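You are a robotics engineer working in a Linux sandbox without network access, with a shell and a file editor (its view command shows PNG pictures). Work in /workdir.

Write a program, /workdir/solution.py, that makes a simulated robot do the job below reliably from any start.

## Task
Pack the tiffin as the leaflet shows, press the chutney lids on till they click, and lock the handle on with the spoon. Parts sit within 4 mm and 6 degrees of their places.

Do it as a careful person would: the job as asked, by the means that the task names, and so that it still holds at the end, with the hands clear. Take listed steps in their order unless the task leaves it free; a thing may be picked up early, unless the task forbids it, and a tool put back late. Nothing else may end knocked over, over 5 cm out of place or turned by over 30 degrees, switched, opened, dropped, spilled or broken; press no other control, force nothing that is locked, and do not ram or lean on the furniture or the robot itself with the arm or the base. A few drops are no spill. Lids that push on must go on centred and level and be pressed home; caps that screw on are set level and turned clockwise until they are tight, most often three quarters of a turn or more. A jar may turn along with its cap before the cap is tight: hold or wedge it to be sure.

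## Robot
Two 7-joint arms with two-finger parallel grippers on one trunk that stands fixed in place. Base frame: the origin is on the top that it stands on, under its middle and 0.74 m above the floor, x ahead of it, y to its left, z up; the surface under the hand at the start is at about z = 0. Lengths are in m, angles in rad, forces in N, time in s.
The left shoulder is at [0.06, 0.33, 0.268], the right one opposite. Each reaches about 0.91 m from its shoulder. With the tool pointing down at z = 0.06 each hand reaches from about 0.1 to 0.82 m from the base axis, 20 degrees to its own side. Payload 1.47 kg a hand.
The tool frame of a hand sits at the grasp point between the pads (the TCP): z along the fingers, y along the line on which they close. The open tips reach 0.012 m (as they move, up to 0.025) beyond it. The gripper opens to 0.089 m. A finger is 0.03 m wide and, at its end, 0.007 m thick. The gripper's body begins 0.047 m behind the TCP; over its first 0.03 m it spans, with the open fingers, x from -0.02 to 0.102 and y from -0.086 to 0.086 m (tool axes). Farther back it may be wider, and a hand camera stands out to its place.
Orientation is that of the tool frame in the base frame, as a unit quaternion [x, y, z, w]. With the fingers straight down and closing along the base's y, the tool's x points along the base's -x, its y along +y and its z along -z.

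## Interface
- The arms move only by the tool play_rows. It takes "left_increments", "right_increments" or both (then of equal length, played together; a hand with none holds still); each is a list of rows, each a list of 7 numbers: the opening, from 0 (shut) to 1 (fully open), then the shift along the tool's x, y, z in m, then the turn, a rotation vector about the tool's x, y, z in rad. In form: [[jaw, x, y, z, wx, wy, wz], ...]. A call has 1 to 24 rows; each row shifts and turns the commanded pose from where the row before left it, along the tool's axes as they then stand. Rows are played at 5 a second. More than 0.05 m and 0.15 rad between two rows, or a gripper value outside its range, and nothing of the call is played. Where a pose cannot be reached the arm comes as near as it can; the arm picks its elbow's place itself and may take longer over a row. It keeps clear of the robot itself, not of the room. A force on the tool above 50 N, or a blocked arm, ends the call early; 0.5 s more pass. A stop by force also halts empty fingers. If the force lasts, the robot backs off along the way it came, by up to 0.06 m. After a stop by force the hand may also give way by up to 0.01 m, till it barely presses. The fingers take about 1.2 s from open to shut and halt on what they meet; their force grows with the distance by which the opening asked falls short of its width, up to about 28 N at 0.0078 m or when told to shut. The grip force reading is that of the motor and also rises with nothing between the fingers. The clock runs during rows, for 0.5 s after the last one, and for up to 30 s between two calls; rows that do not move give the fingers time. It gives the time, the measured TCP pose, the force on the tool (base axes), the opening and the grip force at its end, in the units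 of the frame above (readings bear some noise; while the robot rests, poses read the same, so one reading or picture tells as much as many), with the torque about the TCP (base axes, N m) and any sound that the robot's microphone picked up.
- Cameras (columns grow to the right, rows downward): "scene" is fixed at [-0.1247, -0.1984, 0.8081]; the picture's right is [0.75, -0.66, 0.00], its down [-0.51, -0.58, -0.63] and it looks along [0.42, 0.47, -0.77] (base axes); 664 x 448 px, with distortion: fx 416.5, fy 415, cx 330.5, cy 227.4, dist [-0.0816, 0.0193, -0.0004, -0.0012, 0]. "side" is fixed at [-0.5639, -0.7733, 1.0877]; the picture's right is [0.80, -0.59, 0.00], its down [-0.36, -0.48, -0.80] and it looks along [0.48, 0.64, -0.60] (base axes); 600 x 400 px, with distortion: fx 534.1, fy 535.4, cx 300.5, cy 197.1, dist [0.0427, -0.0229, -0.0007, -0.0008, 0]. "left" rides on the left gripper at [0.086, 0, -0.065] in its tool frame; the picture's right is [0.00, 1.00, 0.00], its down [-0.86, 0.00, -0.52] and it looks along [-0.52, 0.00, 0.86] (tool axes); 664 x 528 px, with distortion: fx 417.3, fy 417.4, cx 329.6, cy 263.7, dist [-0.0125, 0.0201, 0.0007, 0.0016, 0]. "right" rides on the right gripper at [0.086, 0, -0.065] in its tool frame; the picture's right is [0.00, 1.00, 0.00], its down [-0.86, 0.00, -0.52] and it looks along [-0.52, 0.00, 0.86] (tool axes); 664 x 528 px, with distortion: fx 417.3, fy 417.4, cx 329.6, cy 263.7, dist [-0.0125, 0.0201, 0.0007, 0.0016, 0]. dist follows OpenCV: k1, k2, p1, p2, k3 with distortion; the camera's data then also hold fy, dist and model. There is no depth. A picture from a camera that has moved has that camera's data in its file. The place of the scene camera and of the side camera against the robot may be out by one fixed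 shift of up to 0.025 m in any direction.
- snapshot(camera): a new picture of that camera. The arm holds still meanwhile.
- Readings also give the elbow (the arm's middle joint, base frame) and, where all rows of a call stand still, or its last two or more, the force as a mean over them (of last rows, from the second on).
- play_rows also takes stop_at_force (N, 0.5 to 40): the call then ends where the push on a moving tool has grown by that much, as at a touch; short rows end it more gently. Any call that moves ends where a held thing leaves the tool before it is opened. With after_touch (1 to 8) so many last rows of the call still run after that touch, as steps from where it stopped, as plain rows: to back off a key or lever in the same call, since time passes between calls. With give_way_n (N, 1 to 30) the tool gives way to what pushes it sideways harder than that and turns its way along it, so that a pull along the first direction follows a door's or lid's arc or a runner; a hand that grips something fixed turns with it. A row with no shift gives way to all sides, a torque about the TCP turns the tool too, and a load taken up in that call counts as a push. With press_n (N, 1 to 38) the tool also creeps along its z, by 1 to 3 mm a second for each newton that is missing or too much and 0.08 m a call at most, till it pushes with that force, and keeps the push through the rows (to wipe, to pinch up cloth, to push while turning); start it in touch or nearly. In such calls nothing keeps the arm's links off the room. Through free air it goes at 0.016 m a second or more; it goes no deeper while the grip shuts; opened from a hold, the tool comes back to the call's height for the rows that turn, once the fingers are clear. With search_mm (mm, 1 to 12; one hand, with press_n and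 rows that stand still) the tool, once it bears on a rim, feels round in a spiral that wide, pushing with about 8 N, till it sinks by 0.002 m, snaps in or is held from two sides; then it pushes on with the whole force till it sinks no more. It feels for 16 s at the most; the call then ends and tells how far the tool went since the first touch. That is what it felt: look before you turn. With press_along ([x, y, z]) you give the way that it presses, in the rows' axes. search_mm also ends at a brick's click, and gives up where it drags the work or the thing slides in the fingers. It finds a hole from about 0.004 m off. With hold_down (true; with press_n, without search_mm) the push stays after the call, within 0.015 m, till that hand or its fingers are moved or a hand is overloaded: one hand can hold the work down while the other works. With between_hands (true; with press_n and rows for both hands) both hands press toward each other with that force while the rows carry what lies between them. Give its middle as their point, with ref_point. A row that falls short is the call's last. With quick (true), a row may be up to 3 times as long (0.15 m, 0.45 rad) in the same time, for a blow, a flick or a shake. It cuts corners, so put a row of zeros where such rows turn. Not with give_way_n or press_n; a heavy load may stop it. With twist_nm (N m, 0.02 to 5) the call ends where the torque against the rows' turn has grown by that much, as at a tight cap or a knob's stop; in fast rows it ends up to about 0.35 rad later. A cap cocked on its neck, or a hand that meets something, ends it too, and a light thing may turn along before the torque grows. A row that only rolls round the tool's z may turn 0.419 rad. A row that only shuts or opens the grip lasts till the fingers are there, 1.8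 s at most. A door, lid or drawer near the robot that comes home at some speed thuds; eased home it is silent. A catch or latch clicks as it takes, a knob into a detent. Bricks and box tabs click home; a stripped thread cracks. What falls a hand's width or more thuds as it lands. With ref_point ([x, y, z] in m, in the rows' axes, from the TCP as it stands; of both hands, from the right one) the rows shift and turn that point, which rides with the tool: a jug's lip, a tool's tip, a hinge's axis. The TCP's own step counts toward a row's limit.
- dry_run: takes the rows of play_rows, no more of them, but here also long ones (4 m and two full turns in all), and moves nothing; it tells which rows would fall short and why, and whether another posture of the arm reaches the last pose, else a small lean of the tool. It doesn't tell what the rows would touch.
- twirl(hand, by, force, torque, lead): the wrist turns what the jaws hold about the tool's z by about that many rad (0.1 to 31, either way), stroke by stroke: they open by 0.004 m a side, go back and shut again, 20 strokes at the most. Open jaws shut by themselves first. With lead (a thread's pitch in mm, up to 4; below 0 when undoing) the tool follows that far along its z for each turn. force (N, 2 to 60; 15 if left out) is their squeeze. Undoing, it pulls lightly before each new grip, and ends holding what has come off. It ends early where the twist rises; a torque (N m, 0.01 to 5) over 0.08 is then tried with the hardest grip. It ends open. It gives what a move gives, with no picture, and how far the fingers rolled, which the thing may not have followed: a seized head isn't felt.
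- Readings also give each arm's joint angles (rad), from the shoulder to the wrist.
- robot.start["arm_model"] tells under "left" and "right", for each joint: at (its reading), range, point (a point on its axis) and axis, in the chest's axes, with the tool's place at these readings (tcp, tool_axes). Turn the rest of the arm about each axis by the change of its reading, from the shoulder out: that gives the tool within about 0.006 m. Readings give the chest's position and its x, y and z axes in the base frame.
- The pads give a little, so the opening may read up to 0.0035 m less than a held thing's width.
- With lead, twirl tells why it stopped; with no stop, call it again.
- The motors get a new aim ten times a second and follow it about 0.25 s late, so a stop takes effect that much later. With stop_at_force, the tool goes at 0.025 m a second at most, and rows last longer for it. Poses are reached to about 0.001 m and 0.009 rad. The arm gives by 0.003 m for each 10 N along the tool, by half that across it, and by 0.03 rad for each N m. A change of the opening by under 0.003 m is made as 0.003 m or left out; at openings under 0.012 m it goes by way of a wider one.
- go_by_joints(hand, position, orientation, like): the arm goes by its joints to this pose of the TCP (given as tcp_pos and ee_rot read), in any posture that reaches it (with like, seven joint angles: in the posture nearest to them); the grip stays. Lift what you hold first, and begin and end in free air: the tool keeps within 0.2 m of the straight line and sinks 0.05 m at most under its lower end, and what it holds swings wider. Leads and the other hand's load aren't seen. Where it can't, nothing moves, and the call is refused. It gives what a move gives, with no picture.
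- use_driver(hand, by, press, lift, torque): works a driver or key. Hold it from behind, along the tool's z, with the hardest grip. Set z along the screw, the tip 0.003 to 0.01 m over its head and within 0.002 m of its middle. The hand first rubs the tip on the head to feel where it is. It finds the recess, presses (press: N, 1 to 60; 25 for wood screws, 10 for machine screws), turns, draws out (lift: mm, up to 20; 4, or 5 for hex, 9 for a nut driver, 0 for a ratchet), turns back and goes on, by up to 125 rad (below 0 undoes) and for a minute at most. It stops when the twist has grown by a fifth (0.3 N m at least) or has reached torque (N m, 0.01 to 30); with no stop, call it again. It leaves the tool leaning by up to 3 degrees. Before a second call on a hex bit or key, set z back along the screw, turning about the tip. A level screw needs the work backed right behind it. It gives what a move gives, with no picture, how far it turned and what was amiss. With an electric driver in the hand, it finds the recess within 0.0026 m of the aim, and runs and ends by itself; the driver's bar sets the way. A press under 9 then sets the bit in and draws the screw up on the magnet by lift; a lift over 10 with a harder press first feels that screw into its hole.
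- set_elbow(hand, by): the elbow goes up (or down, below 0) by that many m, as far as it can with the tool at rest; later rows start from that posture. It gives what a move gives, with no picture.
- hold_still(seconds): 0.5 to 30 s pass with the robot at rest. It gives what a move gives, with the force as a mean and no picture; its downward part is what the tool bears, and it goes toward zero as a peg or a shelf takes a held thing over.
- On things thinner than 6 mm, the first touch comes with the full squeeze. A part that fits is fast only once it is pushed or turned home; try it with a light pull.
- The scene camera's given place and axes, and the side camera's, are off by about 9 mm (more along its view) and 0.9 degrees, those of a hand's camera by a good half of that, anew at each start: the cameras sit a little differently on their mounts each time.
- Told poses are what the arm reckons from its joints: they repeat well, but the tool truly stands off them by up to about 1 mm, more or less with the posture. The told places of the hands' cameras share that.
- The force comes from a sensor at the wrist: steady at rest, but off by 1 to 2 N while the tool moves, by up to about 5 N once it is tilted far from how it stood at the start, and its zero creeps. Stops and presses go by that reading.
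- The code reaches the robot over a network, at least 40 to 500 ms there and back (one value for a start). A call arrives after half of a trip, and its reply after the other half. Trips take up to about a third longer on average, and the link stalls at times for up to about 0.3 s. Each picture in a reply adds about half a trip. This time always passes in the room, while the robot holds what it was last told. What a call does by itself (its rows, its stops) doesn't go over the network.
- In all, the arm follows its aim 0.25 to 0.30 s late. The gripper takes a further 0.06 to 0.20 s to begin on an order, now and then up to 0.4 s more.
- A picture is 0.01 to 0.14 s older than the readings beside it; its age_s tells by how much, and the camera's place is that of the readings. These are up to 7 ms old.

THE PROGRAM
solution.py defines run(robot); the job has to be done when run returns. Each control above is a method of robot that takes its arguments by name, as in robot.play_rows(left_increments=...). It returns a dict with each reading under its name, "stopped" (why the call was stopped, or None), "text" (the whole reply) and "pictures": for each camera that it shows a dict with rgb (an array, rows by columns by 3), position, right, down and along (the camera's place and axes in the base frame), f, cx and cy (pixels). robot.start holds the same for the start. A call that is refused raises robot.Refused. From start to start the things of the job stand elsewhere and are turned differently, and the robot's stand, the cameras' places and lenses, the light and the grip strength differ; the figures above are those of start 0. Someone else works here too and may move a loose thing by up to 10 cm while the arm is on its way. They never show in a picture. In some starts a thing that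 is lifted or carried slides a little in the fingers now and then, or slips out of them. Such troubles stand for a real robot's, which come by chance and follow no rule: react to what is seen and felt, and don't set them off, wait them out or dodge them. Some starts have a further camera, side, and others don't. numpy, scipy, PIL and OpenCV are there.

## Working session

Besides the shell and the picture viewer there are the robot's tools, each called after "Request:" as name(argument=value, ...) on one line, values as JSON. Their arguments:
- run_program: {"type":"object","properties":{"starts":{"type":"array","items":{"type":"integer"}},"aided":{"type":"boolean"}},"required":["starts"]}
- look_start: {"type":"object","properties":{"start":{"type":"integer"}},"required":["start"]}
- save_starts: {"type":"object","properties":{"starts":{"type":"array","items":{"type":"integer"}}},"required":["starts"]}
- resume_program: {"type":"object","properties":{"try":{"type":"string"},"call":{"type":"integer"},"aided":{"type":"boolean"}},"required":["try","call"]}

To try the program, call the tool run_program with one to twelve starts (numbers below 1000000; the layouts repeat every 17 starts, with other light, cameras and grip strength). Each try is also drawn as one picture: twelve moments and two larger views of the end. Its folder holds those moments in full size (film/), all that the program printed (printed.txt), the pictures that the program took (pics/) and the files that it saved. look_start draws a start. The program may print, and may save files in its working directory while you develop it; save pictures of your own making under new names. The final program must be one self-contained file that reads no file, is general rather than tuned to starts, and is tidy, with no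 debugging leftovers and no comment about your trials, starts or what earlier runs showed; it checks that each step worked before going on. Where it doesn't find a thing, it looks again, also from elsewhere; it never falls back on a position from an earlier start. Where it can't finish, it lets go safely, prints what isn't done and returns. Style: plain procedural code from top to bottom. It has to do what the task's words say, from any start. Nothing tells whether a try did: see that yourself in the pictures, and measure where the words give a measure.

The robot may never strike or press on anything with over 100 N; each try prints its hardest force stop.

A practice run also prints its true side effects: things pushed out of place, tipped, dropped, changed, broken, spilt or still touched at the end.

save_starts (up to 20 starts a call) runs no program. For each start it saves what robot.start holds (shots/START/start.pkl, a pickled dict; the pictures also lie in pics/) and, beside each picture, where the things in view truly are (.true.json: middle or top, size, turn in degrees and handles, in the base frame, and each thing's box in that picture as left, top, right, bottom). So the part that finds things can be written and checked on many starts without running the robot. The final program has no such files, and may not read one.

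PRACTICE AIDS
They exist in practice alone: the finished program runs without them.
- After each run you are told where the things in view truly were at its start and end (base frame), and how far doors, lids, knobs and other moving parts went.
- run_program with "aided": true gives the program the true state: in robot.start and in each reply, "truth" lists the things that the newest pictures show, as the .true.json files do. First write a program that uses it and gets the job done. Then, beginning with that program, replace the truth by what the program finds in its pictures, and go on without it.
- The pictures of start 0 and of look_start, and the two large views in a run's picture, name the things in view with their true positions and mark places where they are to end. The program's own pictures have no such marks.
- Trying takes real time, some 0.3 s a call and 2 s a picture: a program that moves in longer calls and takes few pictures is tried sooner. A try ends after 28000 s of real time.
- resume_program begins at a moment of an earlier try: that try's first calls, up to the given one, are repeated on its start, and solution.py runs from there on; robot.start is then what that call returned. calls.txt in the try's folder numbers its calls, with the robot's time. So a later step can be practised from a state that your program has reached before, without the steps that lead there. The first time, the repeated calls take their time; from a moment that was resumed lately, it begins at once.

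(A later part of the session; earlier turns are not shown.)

```bash
cd /workdir; cat src/m6_look.py src/m7_parts.py src/m8_plan.py
```

```text
# ---------------------------------------------------------------- looking round

SIGHT = np.array([-0.33, 0, 0.944])
HEADINGS = np.arange(12) * 30 * DEG


def eye_on(spot, distance, heading, pitch=0.0, lean=0.0):
    """The tool pose from which the hand's camera sees a spot clear of the fingers."""
    axes = (tool_down(heading=heading, pitch=pitch) @ twist([0, 0, 0, lean, 0, 0]))[:3, :3]
    return frame(spot - axes @ (LENS + distance * SIGHT), axes)


def parking_posture(hand):
    """A posture that leans as far to the arm's own side as the room allows, with the shoulder's slim side inward."""
    for share in np.linspace(1, -0.1, 12):
        joints = np.array([-1.9, 0.4 * share, 1.9 - 1.2 * share, 1.55 - 0.3 * share, 0, 1.5, 0])
        if clearance(hand, joints, hand_balls(FULL_OPEN), (TRUNK_BALLS, np.zeros((0, 4)))) > 0.035:
            break
    return joints


def park(hand):
    goal = state["parked"][hand]
    return np.abs(joints_now(hand) - goal).max() < 0.05 or travel(hand, goal)


def look_from(hand, tools):
    """Takes a picture from the first of some tool poses that the arm can get to."""
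    around, stances = surroundings(hand), dict.fromkeys([stance_of(hand, joints_now(hand)), STANCES[0]])
    for stance, tool in itertools.product(stances, tools):
        joints = best_posture(hand, stance, tool, hand_balls(opening_now(hand)), around, margin=0.012)
        if joints is not None and travel(hand, joints):
            return [take_picture(hand)]
    return []


def look_round_the_room():
    """Each hand turns on the spot and takes pictures, before any arm goes anywhere."""
    pictures = []
    for hand in HANDS:
        joints, own = joints_now(hand), []
        for roll in np.copysign(1, joints[6]) * np.linspace(2.6, -2.6, 6):
            if go_to_posture(hand, np.r_[joints[:6], roll]) or not own:
                own.append(take_picture(hand))
        state["balance"][hand] = balance_colours(own)
        for picture in own:
            correct(picture)
        pictures += own
    state["room"] = measure_room(pictures)
    state["parked"] = {hand: parking_posture(hand) for hand in HANDS}
    note("room", [state["room"][key] for key in ("front", "left", "leaflets")])  #DBG
    return pictures


def survey(hand, phase=0):
    """Pictures of the hand's side of the table, from all sorts of heights and angles."""
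    manners = ((0.34, 0, 0), (0.36, -0.35, 0.2), (0.45, 0.2, -0.25), (0.33, -0.2, -0.25), (0.42, 0.1, 0.3))
    room, pictures = state["room"], []
    ends = (room["left"] - 0.14, room["left"] - 1.0)
    rows = np.linspace(ends[0], min(0.15, ends[0] - 0.3), 3) if hand == "left" else \
        np.linspace(ends[1], max(0.0, ends[1] + 0.3), 3)
    spots = [(x, y, 0) for index, y in enumerate(rows) for x in (0.17, 0.35, 0.52)[::1 - 2 * (index % 2)]]
    park(OTHER[hand])
    for index, spot in enumerate(spots, phase):
        distance, pitch, lean = manners[index % len(manners)]
        headings = sorted(HEADINGS, key=lambda heading: -np.cos(heading - 1.3 * index))
        pictures += look_from(hand, [eye_on(np.array(spot), distance + more, heading, pitch, lean)
                                     for more in (0, 0.05) for heading in headings])
    return pictures


# ---------------------------------------------------------------- the parts and their places

# In the leaflet's order: name, kind, tint, the part that it goes onto, and its place on that in mm.
LEAFLET = (
    ("carrier", "carrier", "steel", "carrier", (0, 0, 0)),
    ("lower tin", "two-part tin", "steel", "carrier", (0, 0, 4)),
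    ("first roll", "roll", "yellow", "lower tin", (0, 19, 6)),
    ("second roll", "roll", "yellow", "lower tin", (0, -19, 6)),
    ("middle tin", "two-part tin", "steel", "carrier", (0, 0, 48)),
    ("red pot", "pot", "red", "middle tin", (0, 28.5, 6)),
    ("green pot", "pot", "green", "middle tin", (0, -28.5, 6)),
    ("red lid", "lid", "red", "red pot", (0, 0, 21)),
    ("green lid", "lid", "green", "green pot", (0, 0, 21)),
    ("upper tin", "four-part tin", "steel", "carrier", (0, 0, 92)),
    ("first laddu", "laddu", "orange", "upper tin", (22, 22, 6)),
    ("second laddu", "laddu", "orange", "upper tin", (-22, -22, 6)),
    ("third laddu", "laddu", "orange", "upper tin", (-22, 22, 6)),
    ("fourth laddu", "laddu", "orange", "upper tin", (22, -22, 6)),
    ("cover", "cover", "steel", "carrier", (0, 0, 136)),
    ("handle", "handle", "steel", "carrier", (0, 0, 154)),
    ("spoon", "spoon", "steel", "carrier", (15.7, 0, 157.6)),
)
RESTS_AT = {"roll": 4 * MM, "laddu": 4 * MM, "spoon": 16 * MM}
VESSELS = ("two-part tin", "four-part tin", "cover")
UPRIGHT_TOP = 179 * MM
TOLERANCE = 4 * MM


def posts_of(kind, pose):
    """Upright cylinders (x, y, radius, top) that cover a part."""
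    plan = SHAPES[kind]["plan"]
    if kind == "carrier":
        plan = np.vstack([plan, list(itertools.product((0.063, -0.063), (0.005, -0.005), [0.005], [UPRIGHT_TOP]))])
    return np.insert(moved(pose, plan[:, [0, 1, 3]]), 2, plan[:, 2], axis=1)


def known_parts(ignore=()):
    return [part for name, part in state["parts"].items() if name not in ignore and part["pose"] is not None]


def posts_of_things(ignore):
    return np.vstack([np.zeros((0, 4))] + [posts_of(part["kind"], part["pose"]) for part in known_parts(ignore)])


def part_balls(name, pose):
    """Small balls that cover the underside and the upper edges of a part."""
    points = np.vstack([ring(max(radius * share - 4 * MM, MM), z)[::4 if radius * share > 0.05 else 12] + (x, y, 0)
                        for x, y, radius, top in state["parts"][name]["form"]["plan"]
                        for share, z in [(1, 4 * MM)] + [(0.5, 4 * MM)] * int(radius > 0.03) + [(1, top)] * int(top > 0.04)])
    return np.c_[moved(pose, points), np.full(len(points), 5 * MM)]


def gap_to_part(part, points):
    """How near some points come to a part. Room above it counts threefold."""
    x, y, z = moved(inverse(part["pose"]), points).T
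    kind, plan, radius = part["kind"], part["form"]["plan"], np.hypot(x, y)
    above = 3 * (z - part["form"]["top"])
    if kind in VESSELS:
        gaps = [(abs(radius - 58.5 * MM) - 1.5 * MM, above), (abs(abs(x) - 64 * MM) - 4 * MM, abs(y) - 12 * MM, above)]
        dividers = {"two-part tin": [y], "four-part tin": [x, y], "cover": []}[kind]
        gaps += [(abs(across) - MM, radius - 57 * MM, 3 * (z - 24.5 * MM)) for across in dividers]
    elif kind == "laddu":
        gaps = [(np.hypot(radius, np.maximum(z - 14.5 * MM, 0)) - 16.3 * MM,)]
    else:
        gaps = [(np.hypot(x - post[0], y - post[1]) - post[2], 3 * (z - post[3])) for post in plan]
    if kind == "carrier":
        gaps.append((abs(abs(x) - 63 * MM) - 1.5 * MM, abs(y) - 9 * MM, z - UPRIGHT_TOP))
    return min(np.max(sides, axis=0).min() for sides in gaps)


def overlaps(kind, pose, others):
    """Whether a part in this pose would share its room with one of the others."""
    mine, low = posts_of(kind, pose), pose[2, 3]
    for other in others:
        posts = posts_of(other["kind"], other["pose"])
        reach = mine[:, None, 2] + posts[:, 2] - np.linalg.norm(mine[:, None, :2] - posts[:, :2], axis=2)
        if reach.max() > 12 * MM and abs(low - other["pose"][2, 3]) < 0.03:
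            return True
    return False


def find_parts(pictures):
    """Gives each part the best sighting that is left for it, the plainest first."""
    parts, room = state["parts"].values(), state["room"]
    looks = [(part["kind"], part["tint"]) for part in parts]
    box = (0.03, room["front"], room["left"] - 1.1, room["left"])
    sightings = [(score, pose, look) for look in dict.fromkeys(looks)
                 for score, pose in detect(*look, pictures, box, RESTS_AT.get(look[0], 0), looks.count(look) + 3)]
    for part in parts:
        part["pose"] = None
    for score, pose, look in sorted(sightings, key=lambda sighting: -sighting[0]):
        wanting = [part for part in parts if part["pose"] is None and (part["kind"], part["tint"]) == look]
        if wanting and score > 0.42 and not overlaps(look[0], pose, known_parts()):
            wanting[0]["pose"] = pose
            note("found", wanting[0]["name"], round(score, 2), pose[:3, 3], round(yaw_of(pose) / DEG, 1), level=2)  #DBG
    return len(known_parts()) == len(parts)


def seat_of(part):
    return state["parts"][part["host"]]["pose"] @ part["place"]


def top_vessel():
    """The tin or cover that was last put into the carrier, or else the carrier."""
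    return [part for part in state["parts"].values() if part["packed"] and part["kind"] in VESSELS + ("carrier",)][-1]


def open_parts():
    """The packed parts that no tin covers yet."""
    names = list(state["parts"])
    return [state["parts"][name] for name in names[names.index(top_vessel()["name"]) + 1:] if state["parts"][name]["packed"]]


def relocate(part, pose):
    """Notes a part's new pose; what is packed onto it goes along."""
    change, part["pose"] = pose @ inverse(part["pose"]), pose
    for other in state["parts"].values():
        if other["packed"] and other["host"] == part["name"] and other is not part:
            relocate(other, change @ other["pose"])


# ---------------------------------------------------------------- choosing grips

def grip(tools, wide, tight, width, loose, lowest=0.0):
    """How a kind of part is handled (lengths in mm).

    tools: tool poses in the part's frame; wide, tight, loose: the openings with which it is approached, held
    and let go; width: what the jaws read on it; lowest: how high the dividers keep the TCP over its seat.
    """
    return {"tools": tools, "wide": wide * MM, "tight": tight * MM, "width": width * MM, "loose": loose * MM,
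            "lowest": lowest * MM}


def rim_grips(height):
    return [at(yaw=turn * DEG) @ tool_down(0, 57.35 * MM, height * MM, heading)
            for turn in (0, 15, -15, 30, -30) for heading in (0, np.pi)]


def middle_grips(height, shifts, pitch=0):
    """Grips across a part's middle, shifted along the pads, and pitched about the fingertips."""
    return [tool_down(0, 0, (height - 24) * MM, 0, pitch * DEG) @ at(shift * MM, 0, -24 * MM) for shift in shifts]


BOWL = at(73 * MM, 0, 4.5 * MM)
GRIPS = {
    "two-part tin": grip(rim_grips(53), 25, 0, 4.4, 16),
    "four-part tin": grip(rim_grips(53), 25, 0, 4.4, 16),
    "cover": grip(rim_grips(35.5), 22, 0, 4.4, 14),
    "handle": grip([tool_down(0, 0, 56 * MM, np.pi / 2)], 36, 0, 13.6, 26),
    "spoon": grip([BOWL @ tool_down(heading=np.pi, pitch=pitch * DEG) @ at(-along * MM, 0, -depth * MM)
                   for pitch, along, depth in ((18, 0, 16), (35, 0, 16), (18, 11.5, 22))], 42, 18, 27.6, 36),
    "roll": grip(middle_grips(33.5, (0, -8, 8)), 42, 25.3, 24.6, 31, lowest=44.2),
    "laddu": grip(middle_grips(38, (8, -8, 10, -10)), 48, 29.6, 31.2, 35.5, lowest=44.2),
    "packed laddu": grip(middle_grips(44.2, (6, -6, 10, -10)), 32.5, 25.6, 26, 32),
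    "packed pot": grip(middle_grips(44.5, (-2, 2)), 44, 34.5, 38.8, 44),
    "pot": grip(middle_grips(38, (-2, 2)) + middle_grips(39, (-5, 0), 12), 54, 34.5, 38.3, 44),
    "lid": grip(middle_grips(26.5, (-3, 3)) + middle_grips(27, (-7, -3), 12), 58, 38, 44.8, 50),
}
SPOON_RUN = 0.152
# The middle of the pads, and how far (mm, degrees) a held part may lie off its planned pose about that.
PINCH = at(z=0.015)
PLAY_IN_GRIP = {"tin": (2, 1, 1, 1, 2, 1), "laddu": (2, 1, 1, 0, 0, 0), "roll": (2, 1, 1, 0, 2, 1), "pot": (2, 1, 0.7, 0.3, 1, 0),
                "lid": (2, 1, 0.7, 0.3, 1, 0), "spoon": (0.6, 0.3, 0.2, 0.3, 1, 1)}
HOPS = [MM * radius * np.array([np.cos(angle), np.sin(angle)]) for radius, count in ((0, 1), (1, 7), (2, 11))
        for angle in np.arange(count) * 4 * np.pi / count]


def slab(x_from, x_to, y_from, y_to, z):
    """Points 3 mm apart or less all over a level rectangle that is given in mm."""
    sides = [np.linspace(low, high, int((high - low) / 3) + 2) for low, high in ((x_from, x_to), (y_from, y_to))]
    return np.array(list(itertools.product(*sides, [z]))) * MM


def grips_of(part):
    return GRIPS.get("packed " * part["packed"] + part["kind"], GRIPS[part["kind"]])


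def hand_points(opening):
    """Points all over the underside of the gripper and its camera, in the tool frame."""
    half, tip = opening / 2 / MM, tip_reach(opening) / MM
    links = slab(-9, 9, half + 14, half + 50, tip)
    links[:, 2] -= np.interp(links[:, 1] / MM - half, (13, 19.5, 33, 50), (33, 43, 55, 72)) * MM
    corners = np.array(list(itertools.product((-15, 15), [half + 7], tip - np.arange(0, 45, 3)))) * MM
    finger = np.vstack([slab(-15, 15, half, half + 7, tip), slab(-9, 9, half + 7, half + 13, tip - 10), corners, links])
    return np.vstack([finger, finger * (1, -1, 1), slab(-23, 32, -51, 51, -47), slab(72, 106, -12, 12, -65),
                      slab(32, 72, -5, 5, -80), slab(-55, -23, -16, 16, -80), ring(45, -100) * MM])


def crowding(points, ignore):
    """A cost for how tight it is for a hand whose underside has these points; infinite if it does not fit."""
    near = [part for part in known_parts(ignore) if np.linalg.norm(part["pose"][:2, 3] - points[0, :2]) < 0.25]
    gap = min([gap_to_part(part, points) for part in near] + [0.02])
    if min(gap, points[:, 2].min()) < 0.7 * MM:
        return np.inf
    room = state["room"]
    covered = sample(np.float32(~room["bare"]), (points[:, :2] - ROOM_BOX[::2]) / ROOM_STEP)
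    unsure = (points[:, 2] < 0.02) * 3 + (points[:, 1] < room["clutter"] + 0.13) * (points[:, 2] < 0.19)
    return 0.004 / gap + (covered * unsure).sum() / 400


def turns_of(part, step):
    """The turns about its own upright after which a part is the same; a round part turns in steps."""
    return [at(yaw=yaw) for yaw in np.arange(0, 2 * np.pi - 0.01, part["form"]["period"] or step)]


def drop_of(part, tool):
    """How far over its seat a part has to be let go."""
    return max(grips_of(part)["lowest"] - tool[2, 3], 0)


def way_in(part, tool, seat, final):
    """The poses of a part from where it sets out for a seat to where it is let go."""
    if not final:
        return [raised(seat, 0.06), seat]
    if part["kind"] == "spoon":
        return [seat @ at(SPOON_RUN + 0.004, 0, 0.015), seat @ at(SPOON_RUN), seat]
    return [raised(seat, UPRIGHT_TOP + 0.012 - seat[2, 3]), raised(seat, drop_of(part, tool))]


def pick_options(part, tool):
    """Ways (cost, turn of the part, tool poses) to take a part with a grip."""
    points, options = hand_points(grips_of(part)["wide"]), []
    for turn in turns_of(part, 15 * DEG):
        low = part["pose"] @ turn @ tool
        cost = crowding(moved(low, points), (part["name"],))
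        if part["packed"] and part["kind"] == "laddu":
            cost += 400 * abs(low[:3, 0] @ (seat_of(part) - part["pose"])[:3, 3])
        options.append((cost + 0.5, turn, [raised(low, 0.06), low]))
        options.append((cost, turn, [raised(low, max(0.06, UPRIGHT_TOP + 0.012 - part["pose"][2, 3])), low]))
    return options


def place_options(part, tool, seat, final):
    """Ways (cost, turn of the seat, tool poses) to set a part down with a grip."""
    points, options = hand_points(grips_of(part)["loose"]), []
    for turn in turns_of(part, (3 if final else 15) * DEG):
        tools = [pose @ tool for pose in way_in(part, tool, seat @ turn, final)]
        cost = 0 if part["kind"] == "spoon" else crowding(moved(tools[-1], points), (part["name"],))
        options.append((cost, turn, tools))
    return options


def best_approach(hand, stance, options, tool_balls, ignore, limit):
    """The cheapest option that an arm can do for less than limit: (cost, turn, first posture)."""
    around = surroundings(hand, ignore, state["parked"][OTHER[hand]])
    best = (np.inf, None, None)
    for cost, turn, tools in sorted(options, key=lambda option: option[0]):
        if cost >= min(limit, best[0]):
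            break
        for effort, joints in postures(hand, stance, tools, tool_balls, (around[0], around[1][:0])):
            if cost + effort < best[0] and clearance(hand, joints, tool_balls, around) > 4 * MM:
                best = (cost + effort, turn, joints)
    return best


def preference(hand, stance):
    return 0.3 * (hand != state["at work"]) + 1.5 * (stance != STANCES[0])


def make_plan(part, seat, final=True):
    """The hand and the grip with which a part is best taken to a seat; the cost is infinite if there is none."""
    style, name, best = grips_of(part), part["name"], {"cost": np.inf}
    for index, tool in enumerate(style["tools"]):
        picks, places = pick_options(part, tool), place_options(part, tool, seat, final)
        laden = np.vstack([hand_balls(style["width"]), part_balls(name, inverse(tool))])
        for stance, hand in itertools.product(STANCES, HANDS):
            cost = 0.25 * (index // 2) + preference(hand, stance)
            place = best_approach(hand, stance, places, laden, (name,), best["cost"] - cost)
            pick = best_approach(hand, stance, picks, hand_balls(style["wide"]), (), min(99, best["cost"]) - cost - place[0])
            if cost + place[0] + pick[0] < best["cost"]:
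                best = dict(style, cost=cost + place[0] + pick[0], hand=hand, tool=tool, laden=laden, spot=None if final else seat,
                            pick_turn=pick[1], over_part=pick[2], seat_turn=place[1], over_seat=place[2])
    return best


def plan_press(lid):
    """The hand, the tool pose and the posture over it with which shut fingers best press on a lid's middle."""
    best = {"cost": np.inf}
    for pitch, shift in ((0, 0), (12, -15)):
        tool = tool_down(z=lid["form"]["top"], pitch=pitch * DEG) @ at(shift * MM, 0, -tip_reach(0))
        lows = [lid["pose"] @ turn @ tool for turn in turns_of(lid, 6 * DEG)]
        options = [(crowding(moved(low, hand_points(0)), (lid["name"], lid["host"])) + 0.1 * pitch, low,
                    [raised(low, UPRIGHT_TOP + 0.04 - low[2, 3]), low]) for low in lows]
        for stance, hand in itertools.product(STANCES, HANDS):
            bias = preference(hand, stance)
            cost, low, joints = best_approach(hand, stance, options, hand_balls(0), (), best["cost"] - bias)
            if cost + bias < best["cost"]:
                best = {"cost": cost + bias, "hand": hand, "low": low, "over": joints}
    return best


def plan_relay(part):
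    """A plan that sets a part down on a free spot from which it can be taken to its seat."""
    room, middle = state["room"], state["parts"]["carrier"]["pose"]
    free = np.float32(ndimage.distance_transform_edt(room["bare"]) * ROOM_STEP)
    spots = [at(x, y, 0, yaw) for x in np.arange(0.2, 0.5, 0.04) for y in np.arange(-0.2, 0.45, 0.04)
             for yaw in np.arange(0, part["form"]["period"] + 0.01, np.pi / 4)]
    others, tried, best = posts_of_things((part["name"],)) * (1, 1, 1, 0), [part["pose"]], {"cost": np.inf}
    for spot in sorted(spots, key=lambda spot: apart(spot, at(0.4, middle[1, 3] / 2))):
        posts = posts_of(part["kind"], spot) * (1, 1, 1, 0)
        gap = min((sample(free, (posts[:, :2] - ROOM_BOX[::2]) / ROOM_STEP) - posts[:, 2]).min(),
                  gap_between(posts[:, [0, 1, 3, 2]], others[:, [0, 1, 3, 2]]))
        if gap < 0.015 or any(apart(spot, other) < 0.05 and abs(yaw_of(spot) - yaw_of(other)) < 0.1 for other in tried):
            continue
        tried.append(spot)
        onward = make_plan(dict(part, pose=spot), seat_of(part))["cost"]
        plan = make_plan(part, spot, final=False) if onward < best["cost"] else best
        if plan["cost"] + onward < best["cost"]:
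            best = dict(plan, cost=plan["cost"] + onward)
        if len(tried) >= (4 if best["cost"] < np.inf else 30):
            break
    return best
```

```bash
cd /workdir; cat src/m3_pics.py src/m4_shapes.py
```

```text
# ---------------------------------------------------------------- pictures

WOOD = np.array([0.45, 0.33, 0.22])
ROOM_BOX = (0, 1.0, -0.9, 1.2)
ROOM_STEP = 0.004


def finger_hulls(opening):
    """Convex pieces of the two fingers, as corner points in the tool frame."""
    half, tip = opening / 2, tip_reach(opening)
    boxes = [((-0.0155, 0.0155), (half - 0.0005, half + 0.0075), (tip - 0.045, tip + 0.0005)),
             ((-0.01, 0.01), (half, half + 0.014), (tip - 0.045, tip - 0.008)),
             ((-0.01, 0.01), (half, half + 0.021), (tip - 0.08, tip - 0.033)),
             ((-0.008, 0.008), (half, half + 0.05), (tip - 0.08, tip - 0.05))]
    return [np.array(list(itertools.product(*box))) * (1, side, 1) for box in boxes for side in (1, -1)]


def develop(raw, hand, tool, opening):
    """Turns a camera's reply into a picture that knows where it was taken from."""
    turn = Rotation.from_matrix(np.c_[raw["right"], raw["down"], raw["along"]])
    picture = {"hand": hand, "tool": tool, "opening": opening, "raw": np.asarray(raw["rgb"], np.uint8),
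               "told": frame(raw["position"], turn.as_matrix()), "dist": np.array(raw.get("dist", np.zeros(5)), float),
               "lens": np.array([[raw["f"], 0, raw["cx"]], [0, raw.get("fy", raw["f"]), raw["cy"]], [0, 0, 1]])}
    correct(picture)
    return picture


def correct(picture):
    """Applies what is known of the camera's mount and colour cast, and masks the fingers."""
    hand = picture["hand"]
    picture["pose"] = picture["told"] @ twist(state["mount"][hand])
    picture["rgb"] = cv2.GaussianBlur(picture["raw"] * np.float32(state["balance"][hand]), (0, 0), 0.7)
    picture["field"] = edge_field(picture["rgb"], 6)
    picture["seen"] = np.zeros(picture["raw"].shape[:2], np.uint8)
    picture["seen"][3:-3, 3:-3] = 1
    picture["seen"] = masked(picture, [moved(picture["tool"], hull) for hull in finger_hulls(picture["opening"])])["seen"]


def take_picture(hand):
    call("hold_still", seconds=0.5)
    reply = call("snapshot", camera=hand)
    keep(reply["pictures"][hand], reply, hand, state.get("tag", ""))  #DBG
    return develop(reply["pictures"][hand], hand, tool_now(hand), opening_now(hand))


def project(picture, points):
    """Pixel coordinates of points in the base frame."""
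    local = (points - picture["pose"][:3, 3]) @ picture["pose"][:3, :3]
    depth = np.maximum(local[..., 2], 0.004)
    x, y = local[..., 0] / depth, local[..., 1] / depth
    k1, k2, p1, p2, k3 = picture["dist"]
    a, b = np.clip(x, -1.1, 1.1), np.clip(y, -1.1, 1.1)
    r2 = a * a + b * b
    gain = 1 + r2 * (k1 + r2 * (k2 + r2 * k3))
    lens = picture["lens"]
    return np.stack([lens[0, 0] * (x * gain + 2 * p1 * a * b + p2 * (r2 + 2 * a * a)) + lens[0, 2],
                     lens[1, 1] * (y * gain + p1 * (r2 + 2 * b * b) + 2 * p2 * a * b) + lens[1, 2]], axis=-1)


def rays(picture, pixels):
    """Directions through pixels, in the camera's own axes."""
    flat = cv2.undistortPoints(np.array(pixels, float).reshape(-1, 1, 2), picture["lens"], picture["dist"])
    return np.c_[flat.reshape(-1, 2), np.ones(len(flat))]


def sample(image, pixels):
    """Image values at a list or a table of pixel positions; zero outside the image."""
    table = np.float32(pixels).reshape(-1, pixels.shape[-2], 2)
    return cv2.remap(image, table, None, cv2.INTER_LINEAR).reshape(pixels.shape[:-1] + image.shape[2:])


def outline(picture, points):
    return cv2.convexHull(np.int32(np.round(np.clip(project(picture, points), -20000, 20000))))


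def masked(picture, hulls, window=None):
    """The picture without what lies behind some convex bodies, or outside a convex window."""
    seen = picture["seen"].copy()
    if window is not None:
        seen &= cv2.erode(cv2.fillConvexPoly(np.zeros_like(seen), outline(picture, window), 1), np.ones((5, 5)))
    for hull in hulls:
        cv2.fillConvexPoly(seen, outline(picture, hull), 0)
        cv2.polylines(seen, [outline(picture, hull)], True, 0, 6)
    return dict(picture, seen=seen)


def shares(rgb):
    return rgb / (rgb.sum(axis=-1, keepdims=True) + 1e-3)


def level_grid(box, height, step):
    """Points of a level rectangle (x from, x to, y from, y to); rows run along y and columns along x."""
    x, y = np.meshgrid(np.arange(box[0], box[1], step), np.arange(box[2], box[3], step))
    return np.dstack([x, y, np.full_like(x, height)])


def box_round(pose, reach):
    return np.repeat(pose[:2, 3], 2) + (-reach, reach, -reach, reach)


def balance_colours(pictures):
    """Channel gains that take a camera's colour cast out of the table top."""
    grid = level_grid((0.1, 0.5, -0.4, 0.45), 0, 0.005)
    seen = np.vstack([sample(picture["raw"], project(picture, grid))[sample(picture["seen"], project(picture, grid)) > 0]
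                      for picture in pictures])
    tints = shares(np.float32(seen[(seen.max(axis=1) < 250) & (seen.max(axis=1) > 50)]))
    warmth = tints[:, 0] - tints[:, 2]
    return WOOD / np.median(tints[warmth > 0.6 * np.percentile(warmth, 85)], axis=0)


def bare_table(pictures, grid):
    """For each point of a grid on the table: in how many pictures it is in view, and in how many it is bare wood."""
    views, bare = np.zeros(grid.shape[:2]), np.zeros(grid.shape[:2])
    for picture in pictures:
        pixels, eye = project(picture, grid), picture["pose"][:3, 3]
        seen = (sample(picture["seen"], pixels) > 0) & (np.linalg.norm(grid - eye, axis=2) < 2.2 * eye[2])
        red, green, blue = np.moveaxis(shares(sample(picture["rgb"], pixels)), 2, 0)
        views += seen
        bare += seen & (red - blue > 0.115) & (abs(green - WOOD[1]) < 0.035)
    return views, bare


def measure_room(pictures):
    """Finds the two walls and the leaflets' stands from where the bare table ends."""
    grid = level_grid(ROOM_BOX, 0, ROOM_STEP)
    views, bare = bare_table(pictures, grid)
    labels, _ = ndimage.label(ndimage.binary_opening(bare > 0.3 * views, iterations=2))
    table = labels == np.bincount(labels[labels > 0]).argmax()
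    x, y = grid[0, :, 0], grid[:, 0, 1]
    left = np.percentile(np.where(table, y[:, None], -1).max(axis=0)[(x > 0.1) & (x < 0.62)], 80)
    depth = np.where(table, x, 0).max(axis=1)
    near = depth[(y < left) & (y > left - 1.05)]
    front = np.percentile(near, 88)
    leaflets = []
    if np.any(near < front - 0.1):
        foot = np.median(near[near < front - 0.1])
        covered = ndimage.binary_opening((depth < foot + 0.018) & (y < left - 0.15), iterations=4)
        for rows, in ndimage.find_objects(ndimage.label(covered | ndimage.binary_closing(covered, iterations=8))[0]):
            if len(y[rows]) * ROOM_STEP > 0.15:
                leaflets.append((foot, y[rows][0] - ROOM_STEP, y[rows][-1] + ROOM_STEP))
    return {"front": front, "left": left, "leaflets": leaflets, "clutter": left, "bare": bare > 0.6 * views}


def matched_rays(pictures):
    """Pairs of rays (picture, picture, ray, ray, weight) that meet the same mark in two pictures."""
    finder, marks, found = cv2.SIFT_create(1200, contrastThreshold=0.015, enable_precise_upscale=True), [], []
    for picture in pictures:
        grey = cv2.cvtColor(picture["raw"], cv2.COLOR_RGB2GRAY)
        spots, looks = finder.detectAndCompute(grey, cv2.erode(picture["seen"], np.ones((15, 15))))
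        if len(spots) > 10:
            marks.append((picture, rays(picture, [spot.pt for spot in spots]), np.array([spot.size for spot in spots]),
                          np.sqrt(looks / (looks.sum(axis=1, keepdims=True) + 1e-6))))
    for first, second in itertools.combinations(marks, 2):
        pairs = np.array([(best.queryIdx, best.trainIdx) for best, next_best in
                          cv2.BFMatcher().knnMatch(first[3], second[3], k=2) if best.distance < 0.75 * next_best.distance])
        if len(pairs) >= 12:
            found.append((first[0], second[0], first[1][pairs[:, 0]], second[1][pairs[:, 1]],
                          np.minimum(1, 4 / first[2][pairs[:, 0]])))
    return found


def ray_misses(matches, mount):
    """By how many pixels matched rays miss each other if the camera sits off its told place by mount."""
    offset, misses = twist(mount), []
    for first, second, first_rays, second_rays, weight in matches:
        step = inverse(first["told"] @ offset) @ second["told"] @ offset
        essential = np.cross(step[:3, 3], step[:3, :3], axis=0)
        a, b = second_rays @ essential.T, first_rays @ essential
        spread = np.sqrt((a[:, :2] ** 2 + b[:, :2] ** 2).sum(axis=1) + 1e-12)
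        misses.append(weight * first["lens"][0, 0] * (first_rays * a).sum(axis=1) / spread)
    return np.concatenate(misses)


def calibrate(hand, pictures):
    """Works out how a hand's camera really sits on its mount."""
    own = [picture for picture in pictures if picture["hand"] == hand]
    matches, mount = matched_rays(own), state["mount"][hand]
    for scale in (5, 1.5, 0.4) if matches else ():
        mount = least_squares(lambda six: np.r_[ray_misses(matches, six), six * 30], mount, loss="cauchy",
                              f_scale=scale, x_scale=MM, max_nfev=25).x
    note("mount", hand, (mount * 1000).round(2), len(own), len(matches), (abs(ray_misses(matches, mount)) < 0.5).sum(), np.median(abs(ray_misses(matches, mount))))  #DBG
    state["mount"][hand] = mount
    for picture in own:
        correct(picture)


# ---------------------------------------------------------------- the shapes of the parts (drawn in mm)

def ring(radius, z, other_radius=None, x=0.0):
    angles = np.linspace(0, 2 * np.pi, 73)
    return np.c_[x + radius * np.cos(angles), (other_radius or radius) * np.sin(angles), np.full(73, float(z))]


def oblong(x_from, x_to, y_from, y_to, z):
    return np.array([(x_from, y_from, z), (x_to, y_from, z), (x_to, y_to, z), (x_from, y_to, z), (x_from, y_from, z)])


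def mirrored(line, signs=((1, 1), (-1, 1), (1, -1), (-1, -1))):
    return [np.array(line, float) * (x, y, 1) for x, y in signs]


def dotted(lines, gap):
    """Points along some lines, each with its line's direction: rows of x, y, z, dx, dy, dz."""
    rows = [np.zeros((0, 6))]
    for line in lines:
        line = np.array(line, float)
        steps = np.diff(line, axis=0)
        lengths = np.linalg.norm(steps, axis=1) + 1e-9
        ends = np.cumsum(lengths)
        count = max(1, round(ends[-1] / gap))
        along = (np.arange(count) + 0.5) * ends[-1] / count
        index = np.searchsorted(ends, along)
        ways = steps[index] / lengths[index, None]
        rows.append(np.c_[line[index + 1] - ways * (ends[index] - along)[:, None], ways])
    return np.vstack(rows)


def shape(level, plan, patch, edges=(), details=(), bodies=(), period=0.0):
    """A kind of part.

    level: the height of its plainest outline; plan: upright cylinders (x, y, radius, top) that cover it;
    patch: lines along which it shows its colour; edges and details: its sharp upper edges;
    bodies: convex pieces that show as outlines; period: the turn after which it looks the same.
    """
    return {"level": level * MM, "top": plan[0][3] * MM, "plan": np.array(plan) * MM, "period": period,
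            "patch": dotted([np.array(line) * MM for line in patch], 4 * MM)[:, :3],
            "edges": dotted([np.array(line) * MM for line in edges], 4 * MM),
            "details": dotted([np.array(line) * MM for line in details], 1.5 * MM),
            "bodies": [np.array(body) * MM for body in bodies]}


def tin_shape(height, dividers):
    ears = [line for y in (10.2, 12.2) for line in mirrored([(61, y, height - 3), (67.5, y, height - 3)])]
    return shape(height - 1, [(0, 0, 60, height), (57, 0, 15, height), (-57, 0, 15, height)], [ring(35, height)],
                 edges=[ring(57.4, height - 1), ring(60.2, height - 1)] + dividers, details=ears, period=np.pi)


DIVIDER = mirrored([(-52, 1, 24.5), (52, 1, 24.5)], ((1, 1), (1, -1)))
CROSS_DIVIDER = mirrored([(1, 4, 24.5), (1, 52, 24.5)])
CROSS_EDGES = dotted([line * MM for line in CROSS_DIVIDER], 3 * MM)
UPRIGHTS = mirrored([(x, y, z) for x in (61.5, 64.5)
                     for y, z in ((-9, 3), (-9, 170), (-4, 179), (4, 179), (9, 170), (9, 3))], ((1, 1), (-1, 1)))
SHAPES = {
    "carrier": shape(4, [(0, 0, 66, 4)], [ring(40, 4)], edges=[ring(65, 3.5)[3:34], ring(65, 3.5)[39:70]],
                     details=mirrored(oblong(61.5, 64.5, -4, 4, 179), ((1, 1), (-1, 1))), bodies=UPRIGHTS, period=np.pi),
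    "two-part tin": tin_shape(50, DIVIDER),
    "four-part tin": tin_shape(50, DIVIDER + CROSS_DIVIDER),
    "cover": tin_shape(18, []),
    "handle": shape(2.5, [(0, y, 16, 50) for y in (-28, -9, 9, 28)] + [(x, 0, 20, 3) for x in (-60, -30, 30, 60)],
                    mirrored([(35, 8, 2.5), (55, 8, 2.5)]),
                    edges=mirrored([(14, 16, 2.5), (71, 16, 2.5)]) + mirrored([(76, 0, 2.5), (76, 12, 2.5)])
                    + mirrored([(11, 19, 2.5), (11, 37, 2.5)]),
                    details=mirrored(oblong(60, 66, -10.3, 10.3, 2.5), ((1, 1), (-1, 1))), period=np.pi),
    "spoon": shape(2.5, [(x, 0, 8, 7) for x in range(-88, 50, 16)] + [(64, 0, 15, 7), (80, 0, 15, 7)],
                   [[(-80, 0, 2.5), (85, 0, 2.5)]],
                   edges=mirrored([(-88, 4.5, 2.5), (48, 4.5, 2.5)], ((1, 1), (1, -1))),
                   details=[ring(22, 6.5, 14, 72), [(-88.5, 4.5, 2.5), (-94, 2, 2.5), (-94, -2, 2.5), (-88.5, -4.5, 2.5)]],
                   period=2 * np.pi),
    "roll": shape(11, [(x, 0, 14, 22) for x in range(-30, 31, 10)], [oblong(-32, 32, -6, 6, 15)],
                  bodies=[np.vstack([ring(11, x, 14, 11)[:, ::-1] for x in (-42, 42)])], period=np.pi),
    "laddu": shape(14.5, [(0, 0, 17, 30)], [ring(9, 14.5)],
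                   bodies=[np.vstack([ring(16.1 * np.cos(angle), 14.5 + 15 * np.sin(angle))[::2]
                                      for angle in np.linspace(-1.45, 1.45, 17)])]),
    "pot": shape(28, [(0, 0, 20, 28)], [ring(13, 28)], edges=[ring(20, 28)], details=[ring(18.4, 28)],
                 bodies=[np.vstack([ring(18.8, 0), ring(20, 28)])]),
    "lid": shape(9, [(0, 0, 23, 10)], [ring(15, 10)], edges=[ring(21.7, 10)],
                 bodies=[np.vstack([ring(22.7, 0), ring(22.8, 9), ring(21.7, 10)])]),
}
TINTS = {"steel": (0.345, 0.335, 0.045, 0.03), "yellow": (0.47, 0.363, 0.04, 0.022), "orange": (0.55, 0.33, 0.045, 0.03),
         "red": (0.62, 0.21, 0.09, 0.05), "green": (0.29, 0.47, 0.07, 0.07)}
```

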